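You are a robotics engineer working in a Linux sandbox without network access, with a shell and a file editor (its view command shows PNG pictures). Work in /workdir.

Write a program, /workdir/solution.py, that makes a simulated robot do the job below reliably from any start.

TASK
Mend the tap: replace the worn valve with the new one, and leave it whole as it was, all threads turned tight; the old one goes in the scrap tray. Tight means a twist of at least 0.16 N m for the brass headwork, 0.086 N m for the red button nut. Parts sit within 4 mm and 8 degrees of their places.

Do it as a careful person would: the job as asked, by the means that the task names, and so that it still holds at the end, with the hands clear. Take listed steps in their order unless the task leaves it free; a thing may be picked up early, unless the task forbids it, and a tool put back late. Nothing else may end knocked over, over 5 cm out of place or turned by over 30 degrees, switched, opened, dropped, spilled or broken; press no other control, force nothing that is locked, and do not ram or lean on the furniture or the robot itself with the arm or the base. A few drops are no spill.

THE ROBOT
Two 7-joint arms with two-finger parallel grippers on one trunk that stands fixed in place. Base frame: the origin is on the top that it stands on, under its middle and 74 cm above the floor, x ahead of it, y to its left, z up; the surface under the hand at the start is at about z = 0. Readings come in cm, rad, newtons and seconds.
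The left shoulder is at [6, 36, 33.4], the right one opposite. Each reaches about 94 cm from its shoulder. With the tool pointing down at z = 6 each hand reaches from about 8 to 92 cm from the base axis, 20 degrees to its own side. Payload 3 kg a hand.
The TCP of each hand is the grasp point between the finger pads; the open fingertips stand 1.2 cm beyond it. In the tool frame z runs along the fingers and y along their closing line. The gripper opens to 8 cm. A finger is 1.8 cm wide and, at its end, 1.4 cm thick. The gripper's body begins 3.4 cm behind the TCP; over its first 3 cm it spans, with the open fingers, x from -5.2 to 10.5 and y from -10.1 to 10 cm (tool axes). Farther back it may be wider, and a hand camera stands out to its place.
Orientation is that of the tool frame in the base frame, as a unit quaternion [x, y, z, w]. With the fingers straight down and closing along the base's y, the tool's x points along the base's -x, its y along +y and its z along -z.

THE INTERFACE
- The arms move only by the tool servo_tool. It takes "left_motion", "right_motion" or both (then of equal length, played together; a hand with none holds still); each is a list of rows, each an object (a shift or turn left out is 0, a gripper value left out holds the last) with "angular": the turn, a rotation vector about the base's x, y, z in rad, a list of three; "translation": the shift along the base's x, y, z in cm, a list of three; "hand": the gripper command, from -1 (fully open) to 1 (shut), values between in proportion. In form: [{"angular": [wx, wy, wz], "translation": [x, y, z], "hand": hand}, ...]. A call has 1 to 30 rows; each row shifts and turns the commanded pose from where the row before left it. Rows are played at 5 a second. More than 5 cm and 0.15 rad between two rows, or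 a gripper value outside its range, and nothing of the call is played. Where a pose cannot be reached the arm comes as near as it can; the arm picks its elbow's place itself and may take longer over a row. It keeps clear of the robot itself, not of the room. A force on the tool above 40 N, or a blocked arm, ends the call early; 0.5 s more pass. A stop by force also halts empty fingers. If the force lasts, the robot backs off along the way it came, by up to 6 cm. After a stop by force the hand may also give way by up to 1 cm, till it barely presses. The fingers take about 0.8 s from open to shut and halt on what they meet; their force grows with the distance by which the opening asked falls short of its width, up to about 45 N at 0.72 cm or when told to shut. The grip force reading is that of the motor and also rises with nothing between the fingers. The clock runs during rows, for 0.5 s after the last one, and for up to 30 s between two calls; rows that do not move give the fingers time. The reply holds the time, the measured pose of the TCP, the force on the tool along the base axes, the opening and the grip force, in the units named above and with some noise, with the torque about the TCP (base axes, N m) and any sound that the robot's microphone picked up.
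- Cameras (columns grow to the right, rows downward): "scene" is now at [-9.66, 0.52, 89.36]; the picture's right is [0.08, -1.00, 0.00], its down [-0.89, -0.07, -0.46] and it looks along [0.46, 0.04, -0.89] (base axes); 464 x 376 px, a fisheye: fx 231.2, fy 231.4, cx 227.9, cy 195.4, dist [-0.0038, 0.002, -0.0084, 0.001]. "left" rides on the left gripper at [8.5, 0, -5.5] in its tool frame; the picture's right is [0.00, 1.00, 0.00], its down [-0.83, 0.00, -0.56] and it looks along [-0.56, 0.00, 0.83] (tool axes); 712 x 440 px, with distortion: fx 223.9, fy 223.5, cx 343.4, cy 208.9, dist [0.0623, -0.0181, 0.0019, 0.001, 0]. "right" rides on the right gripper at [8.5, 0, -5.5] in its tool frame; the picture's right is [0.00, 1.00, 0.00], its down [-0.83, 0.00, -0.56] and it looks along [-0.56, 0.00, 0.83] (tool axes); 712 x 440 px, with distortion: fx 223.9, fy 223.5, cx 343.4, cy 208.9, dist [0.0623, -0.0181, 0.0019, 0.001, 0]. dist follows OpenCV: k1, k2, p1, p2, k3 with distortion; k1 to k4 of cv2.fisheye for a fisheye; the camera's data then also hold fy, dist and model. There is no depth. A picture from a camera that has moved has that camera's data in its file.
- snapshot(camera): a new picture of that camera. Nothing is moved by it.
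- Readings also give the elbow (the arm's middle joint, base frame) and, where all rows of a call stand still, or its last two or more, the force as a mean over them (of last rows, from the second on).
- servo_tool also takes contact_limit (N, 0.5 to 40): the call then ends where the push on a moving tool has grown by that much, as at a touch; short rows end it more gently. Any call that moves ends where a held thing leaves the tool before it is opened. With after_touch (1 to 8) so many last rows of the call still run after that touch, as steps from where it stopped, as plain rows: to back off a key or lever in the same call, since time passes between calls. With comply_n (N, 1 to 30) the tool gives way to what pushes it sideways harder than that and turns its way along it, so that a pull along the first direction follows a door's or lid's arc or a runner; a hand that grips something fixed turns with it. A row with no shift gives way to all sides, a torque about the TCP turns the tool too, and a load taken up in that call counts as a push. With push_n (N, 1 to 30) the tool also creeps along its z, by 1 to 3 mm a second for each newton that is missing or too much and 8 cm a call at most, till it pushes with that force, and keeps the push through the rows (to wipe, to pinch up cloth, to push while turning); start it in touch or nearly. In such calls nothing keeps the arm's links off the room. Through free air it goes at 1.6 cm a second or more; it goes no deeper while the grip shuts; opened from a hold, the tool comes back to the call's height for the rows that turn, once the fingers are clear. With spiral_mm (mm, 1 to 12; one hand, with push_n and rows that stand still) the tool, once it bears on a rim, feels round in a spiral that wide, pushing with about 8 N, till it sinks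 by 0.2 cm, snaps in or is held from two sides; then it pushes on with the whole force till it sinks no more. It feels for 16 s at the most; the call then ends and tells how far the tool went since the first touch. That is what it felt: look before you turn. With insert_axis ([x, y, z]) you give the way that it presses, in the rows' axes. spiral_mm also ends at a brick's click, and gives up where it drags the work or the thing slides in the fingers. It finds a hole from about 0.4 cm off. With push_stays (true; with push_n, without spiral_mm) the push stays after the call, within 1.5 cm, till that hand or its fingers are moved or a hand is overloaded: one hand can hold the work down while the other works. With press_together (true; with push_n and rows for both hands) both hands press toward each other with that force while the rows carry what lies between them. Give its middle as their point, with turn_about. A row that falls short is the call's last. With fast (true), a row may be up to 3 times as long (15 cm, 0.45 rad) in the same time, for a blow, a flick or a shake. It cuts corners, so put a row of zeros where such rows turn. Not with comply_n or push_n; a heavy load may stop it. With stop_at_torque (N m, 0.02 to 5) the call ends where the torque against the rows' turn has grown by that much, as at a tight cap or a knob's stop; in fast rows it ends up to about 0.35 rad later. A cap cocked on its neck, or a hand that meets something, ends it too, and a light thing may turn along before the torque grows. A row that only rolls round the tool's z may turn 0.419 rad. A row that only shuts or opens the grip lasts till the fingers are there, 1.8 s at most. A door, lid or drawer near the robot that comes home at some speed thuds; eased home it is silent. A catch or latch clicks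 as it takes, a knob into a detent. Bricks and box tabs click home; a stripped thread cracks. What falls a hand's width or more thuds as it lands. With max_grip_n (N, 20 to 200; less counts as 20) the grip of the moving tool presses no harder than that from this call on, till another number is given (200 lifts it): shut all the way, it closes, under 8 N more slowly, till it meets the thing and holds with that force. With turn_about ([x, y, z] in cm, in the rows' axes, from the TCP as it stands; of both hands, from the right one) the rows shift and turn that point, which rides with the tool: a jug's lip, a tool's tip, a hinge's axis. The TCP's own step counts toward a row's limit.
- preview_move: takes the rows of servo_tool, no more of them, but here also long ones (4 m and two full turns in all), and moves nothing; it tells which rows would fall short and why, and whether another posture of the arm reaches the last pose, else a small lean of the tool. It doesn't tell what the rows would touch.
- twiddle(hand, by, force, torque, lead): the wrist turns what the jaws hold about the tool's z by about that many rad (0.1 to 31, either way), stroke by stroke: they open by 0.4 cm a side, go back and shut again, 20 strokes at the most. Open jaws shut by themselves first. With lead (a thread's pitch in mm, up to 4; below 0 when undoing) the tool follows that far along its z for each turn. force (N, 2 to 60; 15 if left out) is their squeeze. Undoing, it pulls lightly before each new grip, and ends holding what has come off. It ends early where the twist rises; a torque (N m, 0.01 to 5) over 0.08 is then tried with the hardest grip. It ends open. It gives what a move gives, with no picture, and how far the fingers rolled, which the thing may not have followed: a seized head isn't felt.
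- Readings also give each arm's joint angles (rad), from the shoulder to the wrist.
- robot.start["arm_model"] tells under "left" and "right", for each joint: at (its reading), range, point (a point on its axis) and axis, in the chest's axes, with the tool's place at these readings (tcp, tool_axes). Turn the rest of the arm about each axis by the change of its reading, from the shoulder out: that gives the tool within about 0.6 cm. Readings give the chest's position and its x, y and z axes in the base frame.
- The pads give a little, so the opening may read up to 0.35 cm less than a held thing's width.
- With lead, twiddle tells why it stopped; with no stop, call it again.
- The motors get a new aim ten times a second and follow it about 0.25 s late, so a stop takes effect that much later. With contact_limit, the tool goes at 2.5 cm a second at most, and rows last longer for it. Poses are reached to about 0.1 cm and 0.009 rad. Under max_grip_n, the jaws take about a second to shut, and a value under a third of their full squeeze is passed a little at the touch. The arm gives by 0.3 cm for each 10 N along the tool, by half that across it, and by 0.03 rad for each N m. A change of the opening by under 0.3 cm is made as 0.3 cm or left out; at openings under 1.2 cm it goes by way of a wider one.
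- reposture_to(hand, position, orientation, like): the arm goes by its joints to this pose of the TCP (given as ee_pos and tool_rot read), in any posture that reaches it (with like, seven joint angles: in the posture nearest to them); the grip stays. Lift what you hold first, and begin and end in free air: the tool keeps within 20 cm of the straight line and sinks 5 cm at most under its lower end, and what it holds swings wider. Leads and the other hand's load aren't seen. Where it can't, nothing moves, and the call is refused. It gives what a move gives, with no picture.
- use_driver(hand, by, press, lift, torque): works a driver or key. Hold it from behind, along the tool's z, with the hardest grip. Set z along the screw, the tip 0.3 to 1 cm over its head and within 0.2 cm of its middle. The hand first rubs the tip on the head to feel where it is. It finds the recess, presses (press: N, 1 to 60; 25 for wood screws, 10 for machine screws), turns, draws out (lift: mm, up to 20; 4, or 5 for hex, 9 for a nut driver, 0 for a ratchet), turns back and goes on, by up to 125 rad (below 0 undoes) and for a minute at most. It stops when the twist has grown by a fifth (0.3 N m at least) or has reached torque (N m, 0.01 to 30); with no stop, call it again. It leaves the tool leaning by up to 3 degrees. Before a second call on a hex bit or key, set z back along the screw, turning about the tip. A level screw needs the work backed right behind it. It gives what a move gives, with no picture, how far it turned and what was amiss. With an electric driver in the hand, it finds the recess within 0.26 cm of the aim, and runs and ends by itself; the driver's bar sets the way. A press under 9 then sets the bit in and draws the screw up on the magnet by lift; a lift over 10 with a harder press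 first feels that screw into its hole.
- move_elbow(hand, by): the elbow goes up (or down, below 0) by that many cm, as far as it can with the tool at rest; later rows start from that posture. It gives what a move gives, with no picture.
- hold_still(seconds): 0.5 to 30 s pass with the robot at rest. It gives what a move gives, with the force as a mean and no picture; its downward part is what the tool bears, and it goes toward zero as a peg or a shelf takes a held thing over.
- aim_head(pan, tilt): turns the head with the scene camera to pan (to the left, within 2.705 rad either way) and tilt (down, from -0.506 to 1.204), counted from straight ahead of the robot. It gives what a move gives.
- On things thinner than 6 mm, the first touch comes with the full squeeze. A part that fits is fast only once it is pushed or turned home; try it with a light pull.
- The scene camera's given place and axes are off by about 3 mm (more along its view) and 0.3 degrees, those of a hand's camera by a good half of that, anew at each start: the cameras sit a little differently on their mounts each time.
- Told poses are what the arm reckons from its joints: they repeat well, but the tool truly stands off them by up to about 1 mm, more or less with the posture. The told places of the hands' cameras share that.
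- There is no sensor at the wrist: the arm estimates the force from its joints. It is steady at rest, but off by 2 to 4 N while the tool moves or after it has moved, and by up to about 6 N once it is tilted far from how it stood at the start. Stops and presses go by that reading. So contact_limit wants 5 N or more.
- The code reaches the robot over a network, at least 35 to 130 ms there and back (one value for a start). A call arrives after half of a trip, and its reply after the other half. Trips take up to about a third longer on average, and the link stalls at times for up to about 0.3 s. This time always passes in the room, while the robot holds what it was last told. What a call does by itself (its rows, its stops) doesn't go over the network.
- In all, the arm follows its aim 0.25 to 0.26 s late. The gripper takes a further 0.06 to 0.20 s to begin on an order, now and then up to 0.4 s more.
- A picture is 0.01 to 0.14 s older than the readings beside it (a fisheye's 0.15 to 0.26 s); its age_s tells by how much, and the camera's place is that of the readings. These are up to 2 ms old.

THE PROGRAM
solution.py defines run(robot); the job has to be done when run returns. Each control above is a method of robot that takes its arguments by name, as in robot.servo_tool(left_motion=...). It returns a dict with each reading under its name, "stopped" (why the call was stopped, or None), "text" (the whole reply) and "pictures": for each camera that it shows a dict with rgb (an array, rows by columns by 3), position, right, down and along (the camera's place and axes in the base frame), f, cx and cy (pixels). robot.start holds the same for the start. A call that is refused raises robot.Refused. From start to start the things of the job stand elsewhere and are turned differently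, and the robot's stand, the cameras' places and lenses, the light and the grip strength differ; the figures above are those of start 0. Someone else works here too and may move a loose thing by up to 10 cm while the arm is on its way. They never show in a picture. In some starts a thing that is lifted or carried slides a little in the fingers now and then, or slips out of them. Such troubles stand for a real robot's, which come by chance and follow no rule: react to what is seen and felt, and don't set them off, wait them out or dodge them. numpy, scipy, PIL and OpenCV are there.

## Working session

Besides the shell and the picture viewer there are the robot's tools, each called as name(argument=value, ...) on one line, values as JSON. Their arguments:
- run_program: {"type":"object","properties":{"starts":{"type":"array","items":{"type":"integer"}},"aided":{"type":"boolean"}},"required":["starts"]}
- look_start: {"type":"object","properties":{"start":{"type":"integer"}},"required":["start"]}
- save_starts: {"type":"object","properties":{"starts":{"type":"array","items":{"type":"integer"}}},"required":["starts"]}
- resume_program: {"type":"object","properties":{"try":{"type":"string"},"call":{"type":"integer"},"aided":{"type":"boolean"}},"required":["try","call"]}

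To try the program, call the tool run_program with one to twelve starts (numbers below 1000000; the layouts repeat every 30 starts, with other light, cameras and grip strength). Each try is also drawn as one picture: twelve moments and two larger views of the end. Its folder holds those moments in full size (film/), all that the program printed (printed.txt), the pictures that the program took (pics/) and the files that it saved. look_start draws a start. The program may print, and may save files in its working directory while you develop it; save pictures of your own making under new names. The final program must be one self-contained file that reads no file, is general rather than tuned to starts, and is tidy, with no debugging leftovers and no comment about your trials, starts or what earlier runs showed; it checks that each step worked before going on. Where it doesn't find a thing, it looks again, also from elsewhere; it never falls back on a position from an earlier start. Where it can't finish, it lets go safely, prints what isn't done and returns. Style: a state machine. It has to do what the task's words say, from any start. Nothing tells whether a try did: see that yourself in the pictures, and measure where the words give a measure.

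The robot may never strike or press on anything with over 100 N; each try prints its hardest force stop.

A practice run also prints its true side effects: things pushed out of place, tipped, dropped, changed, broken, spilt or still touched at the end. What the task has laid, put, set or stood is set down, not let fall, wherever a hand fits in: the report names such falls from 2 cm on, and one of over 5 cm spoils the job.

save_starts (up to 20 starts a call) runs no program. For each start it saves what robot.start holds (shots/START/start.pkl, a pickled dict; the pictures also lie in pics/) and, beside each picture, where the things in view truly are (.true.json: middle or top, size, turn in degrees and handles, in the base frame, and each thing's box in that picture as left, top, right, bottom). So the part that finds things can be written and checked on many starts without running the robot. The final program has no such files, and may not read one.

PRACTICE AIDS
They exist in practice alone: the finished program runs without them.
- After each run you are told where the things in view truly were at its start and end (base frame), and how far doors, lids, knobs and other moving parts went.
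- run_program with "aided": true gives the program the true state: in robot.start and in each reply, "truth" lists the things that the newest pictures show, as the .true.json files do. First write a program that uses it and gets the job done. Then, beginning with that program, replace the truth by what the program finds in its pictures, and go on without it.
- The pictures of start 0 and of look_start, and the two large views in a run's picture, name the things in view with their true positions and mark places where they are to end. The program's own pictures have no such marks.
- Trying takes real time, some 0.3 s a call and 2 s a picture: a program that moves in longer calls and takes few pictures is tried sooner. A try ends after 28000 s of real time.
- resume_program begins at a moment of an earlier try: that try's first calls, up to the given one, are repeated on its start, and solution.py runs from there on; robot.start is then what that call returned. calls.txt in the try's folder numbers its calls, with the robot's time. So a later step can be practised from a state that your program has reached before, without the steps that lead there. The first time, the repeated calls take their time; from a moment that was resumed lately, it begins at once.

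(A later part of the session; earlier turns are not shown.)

```bash
cd /workdir; ls dev dev/s; wc -l dev/s/*; cat dev/mk2.sh; cat dev/s/a_arm.py
```

```text
dev:
arm.py
base.py
cam.py
e1.py
e10.py
e11.py
e12.py
e13.py
e14.py
e15.py
e16.py
e17.py
e18.py
e2.py
e3.py
e4.py
e5.py
e6.py
e7.py
e8.py
e9.py
ed.py
j1.py
j2.py
lc.sh
lg.sh
lib0.py
lib1.py
match.py
mk.sh
mk2.sh
mont.py
pk.py
s
s_025
s_029
shapes.py
t_cal.py
t_fit.py
t_grip.py
t_look.py
t_post.py
t_prof.py
t_search.py
t_search2.py
t_sur.py
t_wide.py
view.py

dev/s:
a_arm.py
b_see.py
c_things.py
d_room.py
e_job.py
x1.py
x2.py
z_dev.py
  183 dev/s/a_arm.py
  162 dev/s/b_see.py
  185 dev/s/c_things.py
  195 dev/s/d_room.py
  650 dev/s/e_job.py
   44 dev/s/x1.py
   31 dev/s/x2.py
   80 dev/s/z_dev.py
 1530 total
#!/bin/bash
cd /workdir/dev/s; cat a_arm.py b_see.py c_things.py d_room.py e_job.py "$@" > /workdir/solution.py; python3 -m py_compile /workdir/solution.py && wc -l /workdir/solution.py
"""Mends the tap with the right hand: strips it, puts the worn valve in the scrap tray, and builds
it up again round the new valve. Lengths are in cm, angles in rad, all in the base frame."""

import math
from collections import Counter
from contextlib import suppress
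from dataclasses import dataclass, replace
from itertools import product

import cv2
import numpy as np
from scipy.ndimage import map_coordinates
from scipy.optimize import least_squares, minimize
from scipy.spatial.transform import Rotation

TURN = 2 * math.pi
QUARTER = math.pi / 2


class Trouble(Exception):
    """A step did not work out."""


class OutOfReach(Trouble):
    """The hand cannot get to a pose."""

    def __str__(self):
        return 'the hand cannot get there'


def wrap(angle, period=TURN):
    return (angle + period / 2) % period - period / 2


def heading(yaw):
    return np.array([math.cos(yaw), math.sin(yaw)])


def point(xy, z):
    return np.array([xy[0], xy[1], z], float)


def distance(one, other):
    """The distance between two places, seen from above."""
    return math.hypot(one[0] - other[0], one[1] - other[1])


# --------------------------------------------------------------------------------------------------
# The arm
# --------------------------------------------------------------------------------------------------

SHOULDER = {'left': np.array([6.0, 36.0]), 'right': np.array([6.0, -36.0])}
FINGERS_DOWN = Rotation.from_quat([0, 1, 0, 0])
TIP = 1.2


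def orientation(yaw, lean=0.0):
    return Rotation.from_euler('yz', [-lean, yaw]) * FINGERS_DOWN


def hand_value(opening):
    return float(np.clip(1 - opening / 4, -1, 1))


@dataclass
class Pose:
    """The TCP, the hand's yaw (the camera trails along it) and its lean (below 0: the camera goes up)."""
    pos: np.ndarray
    yaw: float
    lean: float = 0.0

    @property
    def rot(self):
        return orientation(self.yaw, self.lean)

    def at(self, z):
        return replace(self, pos=point(self.pos, z))

    def way_to(self, other, count):
        return [Pose(self.pos + share * (other.pos - self.pos), self.yaw + share * (other.yaw - self.yaw),
                     self.lean + share * (other.lean - self.lean)) for share in np.arange(1, count + 1) / count]


class Arm:
    """Moves one hand, and keeps track of the pose that it was last told."""

    def __init__(self, robot, side):
        self.robot, self.side, self.reading = robot, side, robot.start
        self.adopt()

    @property
    def measured(self):
        return np.array(self.reading[self.side + '_ee_pos'], float)

    @property
    def width(self):
        return float(self.reading[self.side + '_grip_width'])

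    @property
    def joints(self):
        return np.array(self.reading[self.side + '_joint angles'], float)

    @property
    def measured_rot(self):
        return Rotation.from_quat(self.reading[self.side + '_tool_rot'])

    def bearing(self, xy):
        away = xy[:2] - SHOULDER[self.side]
        return math.atan2(away[1], away[0])

    def yaw_range(self, xy):
        """The yaws that the right wrist can take with the hand over xy."""
        return self.bearing(xy) - 1.75, self.bearing(xy) + 3.25

    def adopt(self):
        """Take the measured pose as the one that was told."""
        self.rot = self.measured_rot
        _, closing, along = self.rot.as_matrix().T
        rough = self.bearing(self.measured) + self.joints[6] * (1 if self.side == 'left' else -1)
        yaw = rough + wrap(math.atan2(-closing[0], closing[1]) - rough)
        lean = math.atan2(along[:2] @ heading(yaw), -along[2])
        self.pose = Pose(self.measured, yaw, lean if abs(lean) > 0.04 else 0.0)

    def play(self, rows, **options):
        self.reading = self.robot.servo_tool(**{self.side + '_motion': rows}, **options)
        if self.reading['stopped']:
            self.adopt()
        return not self.reading['stopped']

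    def follow(self, aim, count, rolling=False, width=None, **options):
        """Play evenly spaced rows to a pose, each rounded so that the rounding does not add up."""
        start, start_rot, way = self.pose, self.rot, self.pose.way_to(aim, count)
        if count > 30:
            return self.follow(way[29], 30, rolling, width, **options) and self.follow(aim, count - 30, rolling, **options)
        rows, at, rot = [], start.pos, start_rot
        askew = (start_rot * start.rot.inv()).as_rotvec()
        for pose, share in zip(way, np.linspace(1, 0, count + 1)[1:]):
            if rolling:
                wanted = start_rot * Rotation.from_euler('z', start.yaw - pose.yaw)
            else:
                wanted = Rotation.from_rotvec(share * askew) * pose.rot
            shift, turn = np.round(pose.pos - at, 2), np.round((wanted * rot.inv()).as_rotvec(), 3)
            rows.append({'translation': shift.tolist(), 'angular': turn.tolist()})
            at, rot = at + shift, Rotation.from_rotvec(turn) * rot
        if width is not None:
            rows[0]['hand'] = hand_value(width)
        if not self.play(rows, **options):
            if 'contact_limit' in options:
                self.pose, self.rot = start.at(self.measured[2]), start_rot
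            return False
        self.pose, self.rot = replace(aim, pos=point(at, self.measured[2]) if 'push_n' in options else at), rot
        if np.linalg.norm(self.measured - self.pose.pos) > 1.0 or (self.measured_rot * rot.inv()).magnitude() > 0.1:
            self.adopt()
            raise OutOfReach
        return True

    def move(self, aim, step=3.5, **options):
        """Go straight to a pose. Tells whether nothing stopped the hand."""
        turn = math.hypot(aim.yaw - self.pose.yaw, aim.lean - self.pose.lean) + (self.pose.rot * self.rot.inv()).magnitude()
        count = max(1, math.ceil(np.linalg.norm(aim.pos - self.pose.pos) / step), math.ceil(turn / 0.135))
        return self.follow(aim, count, **options)

    def roll(self, yaw, rise=0.0, step=0.4, **options):
        """Turn the upright hand about its own axis. Tells whether nothing stopped it."""
        count = max(1, math.ceil(abs(yaw - self.pose.yaw) / step))
        return self.follow(Pose(self.pose.pos + [0, 0, rise], yaw), count, rolling=True, **options)

    def open(self, width):
        self.play([{'hand': hand_value(width)}])

    def shut(self, force):
        self.play([{'hand': 1.0}], max_grip_n=force)

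    def use(self, control, **arguments):
        """Call one of the robot's own routines, and go on from where it leaves the hand."""
        self.reading = control(hand=self.side, **arguments)
        self.adopt()

    def reaches(self, poses):
        """Whether the hand can go through these poses one after the other."""
        rows = [{'translation': (after.pos - before.pos).tolist(), 'angular': (after.rot * before.rot.inv()).as_rotvec().tolist()}
                for before, after in zip([self.pose, *poses], poses)]
        return 'every row is in reach' in self.robot.preview_move(**{self.side + '_motion': rows})['text']
```

```bash
cd /workdir; cat dev/s/e_job.py
```

```text
# --------------------------------------------------------------------------------------------------
# The job: a state machine. Each state is a method that returns the next state, or raises Trouble.
# --------------------------------------------------------------------------------------------------

STATIONS = [Pose(np.array([24.0, 0, 38]), 0.0), Pose(np.array([40.0, -20, 36]), 0.0), Pose(np.array([32.0, 20, 36]), 0.6)]
SPARE_STATIONS = [Pose(np.array([46.0, 0, 34]), 0.0), Pose(np.array([42.0, -8, 34]), 2.6), Pose(np.array([38.0, 16, 34]), 3.2)]
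REST = np.array([36.0, -10, 28])
LIGHT, FULL = 22, 200
NUT_TWIST = 0.086
PATIENCE = 10


class Job:
    def __init__(self, robot):
        self.robot, self.arm, self.room = robot, Arm(robot, 'right'), Room()
        self.error = np.zeros(8)        # of the hand camera's told place
        self.surveyed = []              # the pictures from the stations, to compare later ones with
        self.part = NUT                 # the part that is being worked on
        self.hold = None                # how it sits in the hand, while it is carried
        self.grips = []                 # the measured poses in which the hand has held a part that is fast on the tap
        self.sound = 0                  # how many parts on the tap are known to sit as they should in the end
        self.unseen = []                # loose parts that have to be looked for
        self.worn_fell = False          # whether the worn valve has fallen and not been laid down since
        self.handle_yaw = None          # of the handle as it was found, from the spout
        self.square_yaw = None          # of the spindle's square once the headwork is tight, from the spout
        self.troubles = Counter()

    def run(self):
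        state = self.survey
        while state:
            try:
                state = state()
            except (Trouble, self.robot.Refused) as trouble:
                print(f'{self.part.name}: {trouble}')
                self.troubles[self.part] += 1
                lost_cause = self.troubles[self.part] > PATIENCE or not self.room.tray
                state = None if state == self.give_up else self.give_up if lost_cause else self.recover
        self.report()

    def report(self):
        undone = [f'the {part.name} is not fitted' for part in MENDED[self.sound:]]
        if not self.room.in_tray(WORN_VALVE):
            undone.insert(0, 'the worn valve is not in the scrap tray')
        print('Not done: ' + ', '.join(undone) if undone else 'The tap is mended and the worn valve is in the scrap tray.')

    def due(self):
        """The part that has to be handled next, or None."""
        if len(self.room.stack) > self.sound:
            return self.room.stack[-1]
        if self.worn_fell or not self.room.in_tray(WORN_VALVE):
            return WORN_VALVE
        return MENDED[self.sound] if self.sound < len(MENDED) else None

    # ---- States ----------------------------------------------------------------------------------

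    def survey(self):
        """Put the left hand aside and find the tap from above."""
        left = Arm(self.robot, 'left')
        left.move(left.pose.at(46))
        left.move(Pose(np.array([38.0, 50, 46]), 0.0))
        self.go(self.arm.pose.at(max(self.arm.pose.pos[2], 38)), width=8.0)
        for stations in (STATIONS, SPARE_STATIONS):
            for station in stations:
                self.go(station)
                self.surveyed.append(self.look().picture)
            views = self.survey_views()[-3:]
            button = find_button(views, [35, 5], 35)
            tap = button and locate(views, PLATE, Place(point(button.xy, PLATE_TOP)), 0.8, np.arange(0, TURN, 0.04))
            if tap and tap.score > 0.2:
                self.room.tap = replace(tap, middle=point(button.xy, PLATE_TOP))
                self.room.see_rest(views)
                return self.aim
        raise Trouble('the tap is not to be seen')

    def aim(self):
        """Look at the red button from all round, for the tap's axis and the camera's error; then find the rest."""
        room = self.room
        sightings = [(view, find_button([view], room.tap.xy, 2.5)) for view in self.survey_views()]
        for yaw, ahead, z in ((0.0, 5, 21), (1.6, 0, 19.5), (3.15, 5, 21), (3.15, 0, 19.5)):
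            self.fly(Pose(point(room.tap.xy + ahead * heading(yaw), z), yaw))
            view = self.look()
            sightings.append((view, find_button([view], room.tap.xy, 2.5)))
        if sum(button is not None for _, button in sightings[-4:]) < 3:
            raise Trouble('its red top does not show from near by')
        room.tap.middle[:2], self.error = fit_camera([(view, button) for view, button in sightings if button])
        views = self.survey_views()
        room.see_rest(views)
        if not (room.see_tray(views, [35, 0], 45) or room.see_tray(self.tour(SPARE_STATIONS), [35, 0], 45)):
            raise Trouble('the scrap tray is not to be seen')
        near = (room.board or room.tap).xy
        middle, _ = patch(views, BRASS, point(near, 1.2), 10 if room.board else 30, 1.8)
        room.loose[NEW_VALVE] = Place(point(middle, 2.5))
        return self.choose

    def choose(self):
        """Decide which part is next."""
        self.ease(0.55)
        part = self.unseen[0] if self.unseen else self.due()
        if part is None:
            return self.finish
        self.part = part
        return self.take if part in self.room.stack else self.find

    def take(self):
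        """Put the fingers round the top part on the tap, and grip it unless it has to be unscrewed."""
        room, arm, part = self.room, self.arm, self.part
        yaw = self.near_yaw(arm.pose.yaw, room.tap.xy)
        if part is HANDLE:
            handle = self.see_on_tap()
            if self.handle_yaw is None:
                self.handle_yaw = handle.yaw - room.tap.yaw
            yaw = self.near_yaw(handle.yaw + QUARTER / 2, room.tap.xy, QUARTER)
        elif part.turns:
            yaw = arm.yaw_range(room.tap.xy)[0]
        foot = self.reach_round(yaw)
        if part.turns:
            return lambda: self.unscrew(foot)
        self.grip(part.width)
        self.come_off(foot)
        return self.set_down

    def unscrew(self, foot):
        """Undo the part stroke by stroke till it comes away."""
        arm, part = self.arm, self.part
        low, high = arm.yaw_range(self.room.tap.xy)
        left = TURN * part.turns * np.clip((part.mouth - foot) / (part.mouth - part.seat), 0, 1)
        for count in range(2 * math.ceil(TURN * part.turns / (high - low))):
            self.stroke(low, high, FULL, rise=part.pitch * np.clip(left, 0, high - low) / TURN, ease=0.0 if count else 0.6)
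            left -= high - low
            level = arm.measured[2]
            if left < 2.0 and self.comes_away():
                self.come_off(part.mouth + arm.measured[2] - level)
                return self.set_down
            arm.open(part.opening)
        raise Trouble('it does not come off its thread')

    def set_down(self):
        """Stand the held part, as upright as can be, on a free spot; the worn valve goes in the scrap tray."""
        room, arm, part, hold = self.room, self.arm, self.part, self.hold
        if part is WORN_VALVE:
            self.hover(self.first_in_reach(self.set_down_poses()))
            if not room.see_tray([self.look()], room.tray.xy, 18):
                raise Trouble('the scrap tray does not show')
        pose = self.first_in_reach(self.set_down_poses())
        upright = hold.place(pose).tilt < 0.1
        clear = room.lowest(pose, hold.width)
        self.fly(pose.at(max(pose.pos[2] + 1.5, clear + 0.5)))
        if not self.touch(max(pose.pos[2] - 0.8, clear - 0.2)) and clear < pose.pos[2] - 0.5:
            raise Trouble('there is nothing to stand it on')
        self.check_hold()
        room.loose[part] = hold.place(pose)
        self.let_go(min(hold.width + 1.6, 8.0))
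        if part is WORN_VALVE or not upright:
            self.unseen.append(part)
        return self.choose

    def find(self):
        """See where and how the part lies: where it was last known to be, or else wherever it has got to."""
        room, part = self.room, self.part
        last = room.loose.pop(part, None)
        place = self.examine(last.xy) if last else None
        if place is None:
            print(f'{part.name}: looking for it')
            place = self.search(last.xy if last else room.tap.xy)
        room.loose[part] = place
        self.unseen = [other for other in self.unseen if other is not part]
        return self.pick if part is self.due() and not self.unseen else self.choose

    def pick(self):
        """Grip the part where it lies. A round one is gripped a second time, crosswise, which centres it."""
        room, arm, part = self.room, self.arm, self.part
        place, self.worn_fell = room.loose[part], False
        width = part.width if place.tilt == 0 else part.side_grip[1]
        opening = part.opening if place.tilt == 0 else min(width + 1.8, 8.0)
        pose = self.first_in_reach(self.pick_poses(place, opening))
        self.fly(pose, opening)
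        self.grip(width)
        crosswise = self.crosswise(pose, opening) if place.tilt == 0 else None
        if crosswise and arm.reaches([crosswise]):
            arm.open(opening)
            self.turn(crosswise.yaw)
            self.grip(width)
        if part is HANDLE and place.tilt == 0:
            place = replace(place, yaw=arm.pose.yaw + QUARTER / 2)
        self.hold = Hold.of(part, replace(place, middle=place.middle + point(arm.pose.pos - pose.pos, 0)), arm.pose, width)
        del room.loose[part]
        self.lift()
        return self.fit if part is not WORN_VALVE and place.tilt == pose.lean == 0 else self.set_down

    def fit(self):
        """Lower the held part onto the tap by feel."""
        room, part = self.room, self.part
        pose = self.first_in_reach(self.fit_poses())
        turns = (0.0, TURN / 12, -TURN / 12) if part is HANDLE else (0.0, 0.0)
        if not any(self.goes_home(replace(pose, yaw=pose.yaw + turn)) for turn in turns):
            raise Trouble('it does not go home')
        if part.turns:
            return self.screw
        room.stack.append(part)
        self.let_go(part.opening)
        return self.check

    def screw(self):
        """Start the thread under a light push, and run the part down to a little short of its seat."""
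        room, arm, part = self.room, self.arm, self.part
        low, high = arm.yaw_range(room.tap.xy)
        left = TURN * part.turns - (arm.pose.yaw - low) - 0.7
        self.turn(low, push_n=4)
        arm.shut(part.squeeze)
        if self.comes_away():
            raise Trouble('its thread does not take')
        room.stack.append(part)
        self.hold = None
        arm.open(part.opening)
        while left > 0.3:
            angle = min(left, high - low)
            self.stroke(high, high - angle, part.squeeze, rise=-part.pitch * angle / TURN)
            arm.open(part.opening)
            left -= angle
        return self.tighten_nut if part is NUT else self.tighten_headwork

    def tighten_headwork(self):
        """Turn the headwork with the hardest grip till pictures show that it follows no more."""
        room, part, yaws = self.room, self.part, []
        middle = float(np.mean(self.arm.yaw_range(room.tap.xy)))
        for _ in range(3 * part.turns):
            self.reach_round(middle + 0.8)
            self.stroke(middle + 0.8, middle - 0.8, part.squeeze, ease=1.6)
            self.let_go(part.opening)
            yaws.append(self.see_on_tap().yaw)
            if len(yaws) > 1 and abs(wrap(yaws[-1] - yaws[-2], TURN / 6)) < 0.05:
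                self.square_yaw = yaws[-1] - room.tap.yaw
                return self.check
        raise Trouble('it does not get tight')

    def tighten_nut(self):
        """Turn the nut till the wrist feels more than the twist called for, then firm it up."""
        arm, part = self.arm, self.part
        middle = float(np.mean(arm.yaw_range(self.room.tap.xy)))
        self.reach_round(middle)
        arm.use(self.robot.twiddle, by=2 * TURN, force=part.squeeze, torque=1.5 * NUT_TWIST)
        if 'twist' not in (arm.reading['stopped'] or ''):
            raise Trouble('it does not get tight')
        arm.open(part.opening)
        self.stroke(middle, middle - 0.8, part.squeeze, ease=0.8)
        self.let_go(part.opening)
        return self.check

    def check(self):
        """Feel whether the part sits at its height."""
        room, part = self.room, self.part
        foot = self.feel(self.arm.pose.yaw)
        if foot is None:
            room.stack.remove(part)
            self.unseen.append(part)
            raise Trouble('it is not on the tap')
        if foot > part.seat + 0.17:
            raise Trouble('it sits too high')
        self.sound += 1
        if self.sound == len(MENDED):
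            self.unseen.append(WORN_VALVE)
        return self.choose

    def recover(self):
        """Get clear, and take stock: of the part in the hand, of the tap, and of a part that has fallen."""
        room, arm, part = self.room, self.arm, self.part
        arm.adopt()
        if self.hold and self.still_held():
            self.rest()
            return self.set_down
        fell, self.hold, where = self.hold is not None, None, point(arm.pose.pos, 0)
        if fell:
            self.unseen.insert(0, part)
            self.worn_fell |= part is WORN_VALVE
        self.let_go(max(arm.width, part.opening))
        self.rest()
        if fell and distance(where, room.tap.xy) > 4:
            room.loose[part] = Place(where)
        elif fell and self.feel(self.near_yaw(arm.pose.yaw, room.tap.xy)) is not None:
            self.unseen.remove(part)
            room.stack.append(part)
        return self.choose

    def give_up(self):
        """Put down what is held, if need be right where the hand is, and get clear."""
        if not self.room.tray:
            return None
        if self.hold and self.still_held():
            try:
                self.lift()
                self.set_down()
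            except Trouble:
                self.touch(TIP + 0.2)
        self.let_go(max(self.arm.width, self.part.opening))
        return self.finish

    def finish(self):
        self.fly(STATIONS[1], 8.0)

    # ---- Moving ----------------------------------------------------------------------------------

    def go(self, pose, **options):
        if not self.arm.move(pose, **options):
            raise Trouble(self.arm.reading['stopped'])

    def turn(self, yaw, **options):
        if not self.arm.roll(yaw, **options):
            raise Trouble(self.arm.reading['stopped'])

    def settle(self, pose):
        """In free air: bring the hand to the pose as it is measured, not just as it was told."""
        if distance(self.arm.measured, self.arm.pose.pos) > 0.13:
            self.arm.adopt()
        if distance(self.arm.pose.pos, pose.pos) > 0.03:
< truncated lines 317-356 >
...w) > 1.2 and arm.pose.lean == 0 and distance(arm.pose.pos, self.room.tap.xy) < 6:
                self.turn(float(np.clip(pose.yaw, *arm.yaw_range(arm.pose.pos))))
            self.go(pose.at(max(level, pose.pos[2])), width=opening)
        else:
            self.go(pose.at(max(arm.pose.pos[2], pose.pos[2])))
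        self.settle(arm.pose)
        if opening is not None and abs(arm.width - opening) > 0.3:
            arm.open(opening)
        self.check_hold()

    def fly(self, pose, opening=None):
        """Go to a pose from above. Where anything may be in the way, the hand sinks slowly and stops at a touch."""
        arm = self.arm
        self.hover(pose, opening)
        safe = max(pose.pos[2], self.room.lowest(pose, arm.width, LOOSE_TOP, hold=self.hold))
        if arm.pose.pos[2] > safe + 0.05:
            self.go(pose.at(safe))
        if arm.pose.pos[2] > pose.pos[2] + 0.05:
            self.go(pose, step=0.5, contact_limit=9)

    def touch(self, z):
        """Lower the hand to z or till it meets something. Tells whether it met something."""
        pose = self.arm.pose
        return z < pose.pos[2] - 0.02 and not self.arm.move(pose.at(z), step=0.15, contact_limit=6)

    def lift(self):
        self.go(self.arm.pose.at(self.arm.pose.pos[2] + 1.5), step=0.5)
        self.check_hold()

    def let_go(self, opening):
        arm, self.hold = self.arm, None
        arm.move(arm.pose.at(arm.pose.pos[2] + 0.03))
        arm.open(opening)
        clear = self.room.lowest(arm.pose, opening, LOOSE_TOP) + 0.3
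        if clear > arm.pose.pos[2]:
            self.go(arm.pose.at(clear), step=2.0)

    def ease(self, slack):
        """Rest the arm where the hand leans, the elbow has drifted aside or the wrist has folded over."""
        arm = self.arm
        if arm.pose.lean or abs(arm.joints[2]) > slack or abs(arm.joints[4]) > 1.5:
            self.rest()

    def rest(self):
        """Draw the hand up and back as far as it goes, and put the arm in its easy posture."""
        arm = self.arm
        back = replace(arm.pose, pos=np.array([min(arm.pose.pos[0], REST[0]), *REST[1:]]))
        for pose in (arm.pose.at(max(arm.pose.pos[2], self.flight_level(back))), back):
            with suppress(OutOfReach):
                self.go(replace(arm.pose, pos=pose.pos))
        yaw, bearing = self.near_yaw(arm.pose.yaw, REST), arm.bearing(REST)
        arm.use(self.robot.reposture_to, position=REST.tolist(), orientation=orientation(yaw).as_quat().tolist(),
                like=[bearing, -0.2, 0.0, 2.5, 0.0, 0.8, bearing - yaw])
        self.check_hold()

    # ---- Holding and feeling ---------------------------------------------------------------------

    def grip(self, width, force=LIGHT):
        """Shut the fingers on the part. The headwork's gland is so low that they first go down onto its shoulder."""
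        arm = self.arm
        if self.part is HEADWORK and width == HEADWORK.width:
            self.go(arm.pose.at(arm.pose.pos[2] + 0.2))
            arm.open(HEADWORK.shoulder[1])
            self.touch(arm.pose.pos[2] - 0.7)
        arm.shut(force)
        if not -0.33 < arm.width - width < 0.45:
            raise Trouble('it is not between the fingers')

    def still_held(self):
        return self.arm.width > self.hold.width - 0.33

    def check_hold(self):
        if self.hold and not self.still_held():
            raise Trouble('it has slipped out of the fingers')

    def comes_away(self):
        """Whether the gripped part follows a light pull."""
        arm, before = self.arm, self.arm.measured[2]
        for _ in range(2):
            arm.move(arm.pose.at(before + 0.7), step=0.1, contact_limit=8)
            if not 0.12 < arm.measured[2] - before < 0.45:
                break
        return arm.measured[2] - before > 0.35

    def goes_home(self, pose):
        """Lower the held part to a pose on the tap, feeling round for the way in where it meets a rim."""
        arm, part, home = self.arm, self.part, pose.pos[2]
        self.fly(pose.at(home + part.entry - part.mouth + 0.5))
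        if self.touch(home - 0.5) and arm.measured[2] > home + 0.3:
            self.check_hold()
            arm.play([{}] * 3, push_n=8, spiral_mm=3, insert_axis=[0, 0, -1])
            arm.adopt()
            self.touch(home - 0.5)
        self.check_hold()
        if arm.measured[2] > home + 0.3:
            self.lift()
            return False
        return True

    def stroke(self, start, end, force, rise=0.0, ease=0.0):
        """With the open fingers round the part on the tap: grip it at one yaw and turn it to another,
        at first slowly by the angle ease."""
        arm = self.arm
        if abs(arm.pose.yaw - start) > 0.01:
            self.turn(start)
        self.settle(replace(arm.pose, pos=point(self.room.tap.xy, arm.pose.pos[2])))
        self.grip(self.part.width, force)
        self.grips.append(Pose(arm.measured, start))
        if ease:
            self.turn(start + math.copysign(ease, end - start), step=0.1)
        if abs(arm.pose.yaw - end) > 0.01:
            self.turn(end, rise=rise)
        self.grips.append(Pose(arm.measured, end))
        self.centre_tap()

    def come_off(self, foot):
        """Lift the gripped part, whose foot is at that level, off the tap."""
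        arm, part = self.arm, self.part
        self.hold = Hold.of(part, Place(point(arm.pose.pos, foot + part.shape.height / 2)), arm.pose, part.width)
        self.room.stack.remove(part)
        self.lift()

    def feel(self, yaw):
        """The level of the part's foot on the tap, by a touch on its shoulder; None if it is not there."""
        arm, part = self.arm, self.part
        height, opening = part.shoulder
        over_foot = height + TIP + 0.08
        above = Pose(point(self.room.tap.xy, part.entry + over_foot + 0.3), yaw)
        self.hover(above, opening)
        met = not arm.move(above.at(part.seat + over_foot + 0.5), step=0.4, contact_limit=7)
        return arm.measured[2] - over_foot if met or self.touch(part.seat + over_foot - 0.6) else None

    def reach_round(self, yaw):
        """Put the open fingers round the part on the tap. Tells the level of its foot."""
        arm, part = self.arm, self.part
        foot = self.feel(yaw)
        if foot is None:
            self.room.stack.remove(part)
            self.unseen.append(part)
            raise Trouble('it is not on the tap')
        foot = part.seat if foot < part.seat + 0.06 else foot
        self.go(arm.pose.at(arm.pose.pos[2] + 0.2))
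        arm.open(part.opening)
        self.go(arm.pose.at(foot + part.grip), step=0.4, contact_limit=9)
        return foot

    def centre_tap(self):
        """Each grip centres the hand on the tap's axis along its closing line; the pictures are put right to match."""
        closing = np.array([heading(grip.yaw + QUARTER) for grip in self.grips])
        offsets = [line @ (grip.pos[:2] - self.room.tap.xy) for line, grip in zip(closing, self.grips)]
        shift = np.linalg.lstsq(closing, offsets, rcond=0.2)[0]
        self.room.tap.middle[:2] += shift
        self.error[6:] += shift

    # ---- Choosing poses --------------------------------------------------------------------------

    def crosswise(self, pose, opening):
        """A clear pose at right angles to a straight grip on a round part, or None."""
        low, high = self.arm.yaw_range(pose.pos)
        for turn in (QUARTER, -QUARTER):
            other = replace(pose, yaw=pose.yaw + turn)
            if self.part is not HANDLE and pose.lean == 0 and low < other.yaw < high and all(
                    self.room.lowest(on_way, opening, without=self.part) <= pose.pos[2] for on_way in pose.way_to(other, 5)):
                return other
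        return None

    def pick_poses(self, place, opening):
        """Clear poses to grip the part in, the best first. A fallen part is taken with the hand leaning
        against the turn that will stand it up."""
        room, part, shape = self.room, self.part, self.part.shape
        ranked = []
        if place.tilt == 0:
            target = place.middle + [0, 0, part.grip - shape.height / 2]
            yaws = self.yaws(target, place.yaw + QUARTER / 2, QUARTER) if part is HANDLE else self.yaws(target, step=math.pi / 16)
            choices = [(yaw, lean, 10 * abs(lean)) for yaw, lean in product(yaws, (0.0, -0.2, 0.25, -0.35, 0.4, -0.5, 0.55, -0.65))]
        else:
            target = place.put(np.array([0, 0, part.side_grip[0] - shape.height / 2]))
            step = math.pi if place.tilt < math.pi else QUARTER if part is HANDLE else math.pi / 6
            choices = []
            for yaw, lean in product(self.yaws(target, place.yaw, step), np.arange(-0.9, 0.6, 0.07)):
                forward = place.tilt < math.pi and math.cos(yaw - place.yaw) > 0
                choices.append((yaw, lean, 10 * (lean + 0.9 if forward else 0.55 - lean)))
        for yaw, lean, cost in choices:
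            pose = Pose(target, yaw, lean)
            pose = pose.at(max(target[2], place.middle[2] - shape.rest(place.tilt) + 0.12 + TIP * math.cos(lean) + 0.9 * abs(math.sin(lean))))
            margins = [margin for margin in (0.3, 0.0, -0.3) if room.lowest(pose, opening, margin=margin, without=part) <= pose.pos[2]]
            if margins:
                single = place.tilt == 0 and not self.crosswise(pose, opening)
                ranked.append((cost - 4 * margins[0] + single + 0.1 * abs(yaw - self.arm.pose.yaw), pose))
        return [pose for _, pose in sorted(ranked, key=lambda entry: entry[0])]

    def set_down_poses(self):
        """Clear poses in which the held part stands on a free spot, those that leave it most upright first."""
        room, hold, arm = self.room, self.hold, self.arm
        if self.part is WORN_VALVE:
            outward = heading(arm.bearing(room.tray.xy))
            spots, floor = [room.tray.xy + out * outward for out in (1.5, 3.0, -1.5)], TRAY_FLOOR
        else:
            spots, floor = room.free_spots(self.part)[self.troubles[self.part]::12][:6], 0.0
        leans = sorted(np.round(np.arange(-1.5, 0.95, 0.05), 2) + 0.0, key=lambda lean: hold.place(Pose(np.zeros(3), 0.0, lean)).tilt)
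        for lean, spot in product(leans, spots):
            gap = 0.05 if abs(lean) < 0.3 else 1.8 if self.part is HANDLE else 0.6
            for yaw in self.yaws(spot, arm.pose.yaw, math.pi / 6):
                pose = hold.pose(spot, floor, yaw, lean)
                if room.lowest(pose, min(hold.width + 1.6, 8.0)) <= pose.pos[2] + gap:
                    yield pose

    def fit_poses(self):
        """Poses in which the held part stands on the tap, turned as it should be."""
        room, arm, part, hold = self.room, self.arm, self.part, self.hold
        high = arm.yaw_range(room.tap.xy)[1]
        if part is HANDLE:
            yaws = [self.near_yaw(room.tap.yaw + self.square_yaw - hold.spin, room.tap.xy, QUARTER)]
        elif part is HEADWORK:
            yaws = [high - 0.2 - (high - 0.2 - room.tap.yaw - self.handle_yaw + hold.spin) % QUARTER]
        else:
            yaws = [high - 0.8] if part.turns else [self.near_yaw(arm.pose.yaw, room.tap.xy), *self.yaws(room.tap.xy)]
        return [hold.pose(room.tap.xy, part.mouth, yaw, 0.0) for yaw in yaws]

    # ---- Looking ---------------------------------------------------------------------------------

    def look(self):
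        return View(self.robot.snapshot(camera='right')['pictures']['right'], self.error)

    def survey_views(self):
        return [View(picture, self.error) for picture in self.surveyed]

    def tour(self, stations):
        views = []
        for station in stations:
            self.ease(1.2)
            self.fly(station, 8.0)
            views.append(self.look())
        return views

    def look_at(self, xy, floor, shy_of=(), away=8.0):
        """A near view of the part at xy; with shy_of, a slanting one from another side than those yaws."""
        middle = point(xy, floor + self.part.shape.height / 2)

        def poses():
            for lean, ahead in [(0.0, 6.0), (0.0, 0.0), (0.4, 6.0), (-0.3, 0.0), (0.6, 8.0), (-0.6, 0.0)][bool(shy_of):]:
                for yaw in self.yaws(xy, self.arm.pose.yaw, math.pi / 8):
                    if all(abs(wrap(yaw - other)) > 1.5 for other in shy_of):
                        pose = Pose(middle - orientation(yaw, lean).apply([ahead, 0, away]), yaw, lean)
                        lowest = self.room.lowest(pose, 8.0, LOOSE_TOP) + 0.1
                        if lowest < pose.pos[2] + 6:
                            yield pose.at(max(pose.pos[2], lowest))

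        self.fly(self.first_in_reach(poses()), 8.0)
        return self.look()

    def see_on_tap(self):
        room, part = self.room, self.part
        view = self.look_at(room.tap.xy, part.seat, away=4.0)
        place = find_part([view], part.shape, room.tap.xy, [part.seat], 0.5, tilts=[0.0])
        if place.score < 0.25:
            raise Trouble('it does not show on the tap')
        return place

    def examine(self, xy):
        """The part's place if it lies near xy, or None. Unless it plainly stands upright it is seen from three sides."""
        room, views, yaws, place = self.room, [], [], Place(point(xy, 0))
        self.ease(1.2)
        with suppress(OutOfReach):
            while len(views) < 3:
                views.append(self.look_at(place.xy, room.levels(place.xy)[-1], yaws))
                yaws.append(self.arm.pose.yaw)
                if len(views) == 1:
                    place = find_part(views, self.part.shape, xy, room.levels(xy), 3.0)
                if place.score < 0.3 or place.tilt == 0 and place.score > 0.5:
                    break
        if not views:
            return None
        place = find_part(views, self.part.shape, place.xy, room.levels(place.xy), 1.0)
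        return place if place.score > 0.36 and room.could_lie_at(place.xy, self.part, views) else None

    def search(self, near):
        """Look over the table for the part: first for what has changed since the survey, then for anything small."""
        room, part, tried, found = self.room, self.part, [], []
        for stations, earlier in ((STATIONS, self.survey_views()), (SPARE_STATIONS, None)):
            views, looks_left = self.tour(stations), 6
            room.see_tray(views, room.tray.xy, 18)
            for xy in oddities(views, earlier, point(near, 0.6)):
                if looks_left and all(distance(xy, other) > 2 for other in tried) and room.could_lie_at(xy, part, views):
                    tried.append(xy)
                    found += filter(None, [self.examine(xy)])
                    looks_left = 0 if found and found[-1].score > 0.5 else looks_left - 1
            if found:
                return max(found, key=lambda place: place.score)
        self.troubles[part] += PATIENCE // 2
        raise Trouble('it is nowhere to be seen')


def run(robot):
    Job(robot).run()
```

```bash
cd /workdir; sed -n 314,360p dev/s/e_job.py; cat dev/s/d_room.py
```

```text
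        if distance(self.arm.measured, self.arm.pose.pos) > 0.13:
            self.arm.adopt()
        if distance(self.arm.pose.pos, pose.pos) > 0.03:
            self.go(pose)

    def near_yaw(self, yaw, xy, period=0.01):
        """The yaw in the wrist's range that is nearest to the hand's own, and the same as yaw after a period."""
        low, high = self.arm.yaw_range(xy)
        middle = np.clip(self.arm.pose.yaw, low + 0.3 + period / 2, high - 0.3 - period / 2)
        return float(middle + wrap(yaw - middle, period))

    def yaws(self, xy, first=0.0, step=math.pi / 12):
        """The yaws in the wrist's range that are whole steps from the first, the nearest to the hand's own first."""
        low, high = self.arm.yaw_range(xy)
        return sorted(np.arange(low + (first - low) % step, high, step), key=lambda yaw: abs(yaw - self.arm.pose.yaw))

    def flight_level(self, pose):
        """The level at which the hand and its load can get over the pose from where they are."""
        start = self.arm.pose
        floor = TUB_TOP if distance(start.pos, pose.pos) > 10 else LOOSE_TOP
        return 0.7 + max(self.room.lowest(on_way, 8.0, floor, margin=1.2, hold=self.hold)
                         for on_way in [start, *start.way_to(pose, 14)])

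    def first_in_reach(self, poses):
        for pose in poses:
            start = self.arm.pose
            if self.room.clear_of_wall(start, pose):
                level = max(self.flight_level(pose), pose.pos[2])
                over = start.at(max(level, start.pos[2]))
                if self.arm.reaches([over, *over.way_to(pose.at(level), 4), pose.at(pose.pos[2] - 0.3)]):
                    return pose
        raise OutOfReach

    def hover(self, pose, opening=None):
        """Rise, and fly till the hand is over the pose."""
        arm = self.arm
        if distance(arm.pose.pos, pose.pos) + abs(arm.pose.yaw - pose.yaw) + abs(arm.pose.lean - pose.lean) > 0.6:
            if not self.room.clear_of_wall(arm.pose, pose):
                self.rest()
            level = self.flight_level(pose)
            if arm.pose.pos[2] < level:
                self.go(arm.pose.at(level))
            if abs(pose.yaw - arm.pose.yaw) > 1.2 and arm.pose.lean == 0 and distance(arm.pose.pos, self.room.tap.xy) < 6:
                self.turn(float(np.clip(pose.yaw, *arm.yaw_range(arm.pose.pos))))
            self.go(pose.at(max(level, pose.pos[2])), width=opening)
        else:
            self.go(pose.at(max(arm.pose.pos[2], pose.pos[2])))


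# --------------------------------------------------------------------------------------------------
# The room: what stands where, and how low the hand may go
# --------------------------------------------------------------------------------------------------

def lattice(*spans, spacing=1.7):
    """Points that fill a box, given by its spans along x, y and z."""
    steps = [np.linspace(low, high, math.ceil(abs(high - low) / spacing) + 1) for low, high in spans]
    return np.stack(np.meshgrid(*steps), -1).reshape(-1, 3)


HAND = np.vstack([lattice((-2, 2), (-10.2, 10.2), (-3.4, -11.5)), lattice((-5.3, -3), (-1.8, 1.8), (-4.6, -8.1)),
                  lattice((7.6, 10.1), (-1.8, 1.8), (-4.9, -6)), lattice((3, 11.2), (-1.8, 1.8), (-6.7, -9.5)),
                  lattice((-4, 4), (-4, 4), (-10, -34), spacing=2.7)])
FINGER = np.vstack([lattice((-0.9, 0.9), (0, 1.4), (TIP, -1.5), spacing=0.5), lattice((-1, 1), (1, 2.6), (-1.6, -3.4), spacing=0.8)])
WRIST = lattice((-5, 5), (-5, 5), (-5, 5), spacing=2.5)
LOOSE_TOP = 7.0
TUB_TOP = 11.5


def hand_body(pose):
    """Points of the gripper's body and of the wrist, counted from the TCP."""
    inward = (SHOULDER['right'] - pose.pos[:2]) / distance(pose.pos, SHOULDER['right'])
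    leaning = pose.rot * orientation(pose.yaw).inv()
    return np.vstack([pose.rot.apply(HAND), leaning.apply(point(8.8 * inward, 21)) + WRIST])


@dataclass
class Block:
    """An upright box on the table. With a slope, its top rises from its near side."""
    xy: np.ndarray
    yaw: float
    length: float
    width: float
    top: float
    slope: float = 1e4

    def local(self, points):
        return (points[..., :2] - self.xy) @ np.stack([heading(self.yaw), heading(self.yaw + QUARTER)], 1)

    def gap(self, points):
        """How far outside it the points are, seen from above; below 0 inside."""
        beyond = np.abs(self.local(points)) - [self.length / 2, self.width / 2]
        return np.linalg.norm(np.maximum(beyond, 0), axis=-1) + np.minimum(beyond.max(-1), 0)

    def height(self, points, margin):
        ramp = self.slope * (self.local(points)[..., 0] + self.length / 2 + margin)
        return np.where(self.gap(points) < margin, np.minimum(self.top, ramp), 0.0)


@dataclass
class Hold:
    """How a part sits in the hand: its middle and axis in the tool frame, and its yaw less the hand's."""
    part: Part
    middle: np.ndarray
    axis: np.ndarray
    spin: float
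    width: float

    @classmethod
    def of(cls, part, place, pose, width):
        back = pose.rot.inv()
        return cls(part, back.apply(place.middle - pose.pos), back.apply(place.rot.apply([0, 0, 1])), place.yaw - pose.yaw, width)

    def place(self, pose):
        axis = pose.rot.apply(self.axis)
        tilt = math.acos(np.clip(axis[2], -1, 1))
        yaw = math.atan2(axis[1], axis[0]) if math.sin(tilt) > 0.1 else pose.yaw + self.spin
        return Place(pose.pos + pose.rot.apply(self.middle), yaw, tilt)

    def pose(self, xy, floor, yaw, lean):
        """The pose of the hand at which the part rests on a level at xy."""
        place = self.place(Pose(np.zeros(3), yaw, lean))
        return Pose(point(xy, floor + self.part.shape.rest(place.tilt)) - place.middle, yaw, lean)


class Room:
    """What is known of the things on the table."""

    def __init__(self):
        self.tap = self.tray = self.board = self.tub = self.leaflet = None
        self.stack = [WORN_VALVE, *MENDED[1:]]
        self.loose = {}
        self.bare = np.zeros((0, 2))
        self.far_edge, self.right_edge = math.inf, -math.inf

    def see_tray(self, views, near, reach):
        """Find the scrap tray by its colour and its rim. Tells whether it showed."""
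        away_from_tub = (lambda xy: self.tub_block().gap(xy) > 6) if self.tub else (lambda xy: True)
        middle, _ = patch(views, ORANGE, point(near, TRAY_RIM), reach, 9.0, away_from_tub)
        tray = locate(views, TRAY, Place(middle), 4.0, np.arange(0, math.pi, 0.06), cell=0.15)
        if tray.score > 0.25:
            self.tray = tray
        return tray.score > 0.25

    def see_rest(self, views):
        """Find the spares board, the things that stand in the way, and the bare table."""
        def find(shape, middle, reach, yaws):
            place = locate(views, shape, Place(np.array(middle, float)), reach, yaws)
            place = locate(views, shape, place, 4.0, place.yaw + np.linspace(-0.06, 0.06, 7))
            return place if place.score > 0.25 else None

        self.board = find(BOARD, [35, 5, BOARD_TOP], 45, np.arange(0, QUARTER, 0.06))
        self.tub = find(TUB, [50, 0, TUB_RIM], 35, np.arange(0, math.pi, 0.03))
        self.leaflet = find(LEAFLET, [45, 40, 0], 25, np.arange(-0.6, 0.6, 0.02))
        plans = [Plan(view, point(self.tap.xy, 0), 55, 0.5) for view in views]
        near = np.linalg.norm(plans[0].xy - self.tap.xy, axis=-1) < 25
        table = np.zeros(near.shape, bool)
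        for plan in plans:
            smooth = cv2.erode(np.uint8((plan.steepness < 0.02) & plan.seen), np.ones((2, 2)))
            labels = cv2.connectedComponents(smooth, connectivity=4)[1]
            table |= labels == np.bincount(labels[near & (smooth > 0)], minlength=2)[1:].argmax() + 1
        table = cv2.morphologyEx(np.uint8(table), cv2.MORPH_CLOSE, np.ones((3, 3)))
        self.bare = plans[0].xy[::2, ::2][cv2.distanceTransform(table, cv2.DIST_L2, 3)[::2, ::2] > 8]
        self.far_edge = max(self.bare[:, 0].max() + 4, self.tub.xy[0] + 11.5 if self.tub else 0)
        self.right_edge = self.bare[:, 1].min() - 4

    def tub_block(self):
        return Block(self.tub.xy, self.tub.yaw, 23.5, 30.5, TUB_TOP)

    def tray_block(self):
        return Block(self.tray.xy, self.tray.yaw, 12, 13, TRAY_FLOOR)

    def loose_block(self, part):
        place, shape = self.loose[part], part.shape
        length = 2 * shape.rest(abs(QUARTER - place.tilt))
        return Block(place.xy, place.yaw, length, 2 * shape.radius, place.middle[2] + shape.rest(place.tilt))

    def floors(self):
        """The blocks that a part can rest on."""
        floors = [Block(self.tap.xy + 1.5 * heading(self.tap.yaw), self.tap.yaw, 16, 14, PLATE_TOP)]
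        if self.tray:
            floors.append(self.tray_block())
        if self.board:
            floors.append(Block(self.board.xy, self.board.yaw, 10, 10, BOARD_TOP))
        return floors

    def levels(self, xy):
        """The levels that a part at xy may rest on; near an edge there are two."""
        return sorted({max(float(floor.height(xy, margin)) for floor in self.floors()) for margin in (-0.8, 0.8)})

    def blocks(self, without=None):
        tap, top = self.tap, max([BODY_TOP] + [part.seat + part.shape.height for part in self.stack])
        across = 6.0 if HANDLE in self.stack else 4.4
        blocks = [*self.floors(), Block(tap.xy, tap.yaw, across, across, top),
                  Block(tap.xy + 4 * heading(tap.yaw), tap.yaw, 8, 2.6, BODY_TOP)]
        if self.tray:
            for yaw, (out, width) in zip(self.tray.yaw + QUARTER * np.arange(4), [(5.85, 13), (6.35, 12)] * 2):
                blocks.append(Block(self.tray.xy + out * heading(yaw), yaw, 0.7, width, TRAY_RIM))
        if self.tub:
            blocks.append(self.tub_block())
        if self.leaflet:
            blocks.append(Block(self.leaflet.xy + 9.7 * heading(self.leaflet.yaw), self.leaflet.yaw, 19.4, 43, 27, 1.9))
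        return blocks + [self.loose_block(part) for part in self.loose if part is not without]

    def lowest(self, pose, opening, floor=0.0, margin=0.3, without=None, hold=None):
        """The lowest level of the TCP at which the hand is clear of the blocks and of a level floor."""
        finger = FINGER + [0, opening / 2, 0]
        fingers = pose.rot.apply(np.vstack([finger, finger * [1, -1, 1]]))
        groups = [(hand_body(pose), margin + 0.7, 0.3), (fingers, margin, 0.08)]
        if hold:
            shape = hold.part.shape
            groups.append((hold.place(pose).put(shape.lines[::3, 0] - shape.half) - pose.pos, margin + 0.7, 0.3))
        blocks = [block for block in self.blocks(without) if block.gap(pose.pos) < 20 + 25 * abs(pose.lean)]
        return max(np.max(np.max([block.height(points + pose.pos, around) for block in blocks], 0, initial=floor) + over - points[:, 2])
                   for points, around, over in groups)

    def clear_of_wall(self, start, end):
        """Whether the hand keeps off the wall behind the table's far edge on its way between two poses."""
        return all(pose.pos[0] + hand_body(pose)[:, 0].max() < self.far_edge + 2.5 for pose in start.way_to(end, 10))

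    def free_spots(self, part):
        """Places on the bare table with room for a part and for the hand round it, the nearest to the tap first."""
        spots = self.bare[np.abs(np.linalg.norm(self.bare - SHOULDER['right'], axis=1) - 48) < 18]
        spots = spots[spots[:, 0] < self.far_edge - 10]
        for base in (np.zeros(2), SHOULDER['left']):
            spots = spots[np.linalg.norm(spots - base, axis=1) > 25]
        for block in self.blocks(without=part):
            spots = spots[block.gap(spots) > (10.5 if block.top > 4.2 else 3.2 + part.shape.radius)]
        return spots[np.argsort(np.linalg.norm(spots - self.tap.xy, axis=1))]

    def in_tray(self, part):
        return part in self.loose and self.tray_block().gap(self.loose[part].xy) < -0.8

    def could_lie_at(self, xy, part, views):
        """Whether something that shows at xy could be this part: it is on the table, is neither the tray's rim
        nor another part, and is not hidden behind a block in all the views."""
        if xy[0] > self.far_edge or xy[1] < self.right_edge or -0.9 < self.tray_block().gap(xy) < 0.5:
            return False
        others = [self.loose_block(other) for other in self.loose if other is not part]
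        if any(distance(xy, block.xy) < max(block.length, block.width) / 2 + 0.3 for block in others):
            return False
        rays = [np.linspace(point(xy, PLATE_TOP + 0.5), view.origin, 40) for view in views]
        return any(all(np.all(block.height(ray, 0.3) < ray[:, 2]) for block in self.blocks(without=part)) for ray in rays)
```

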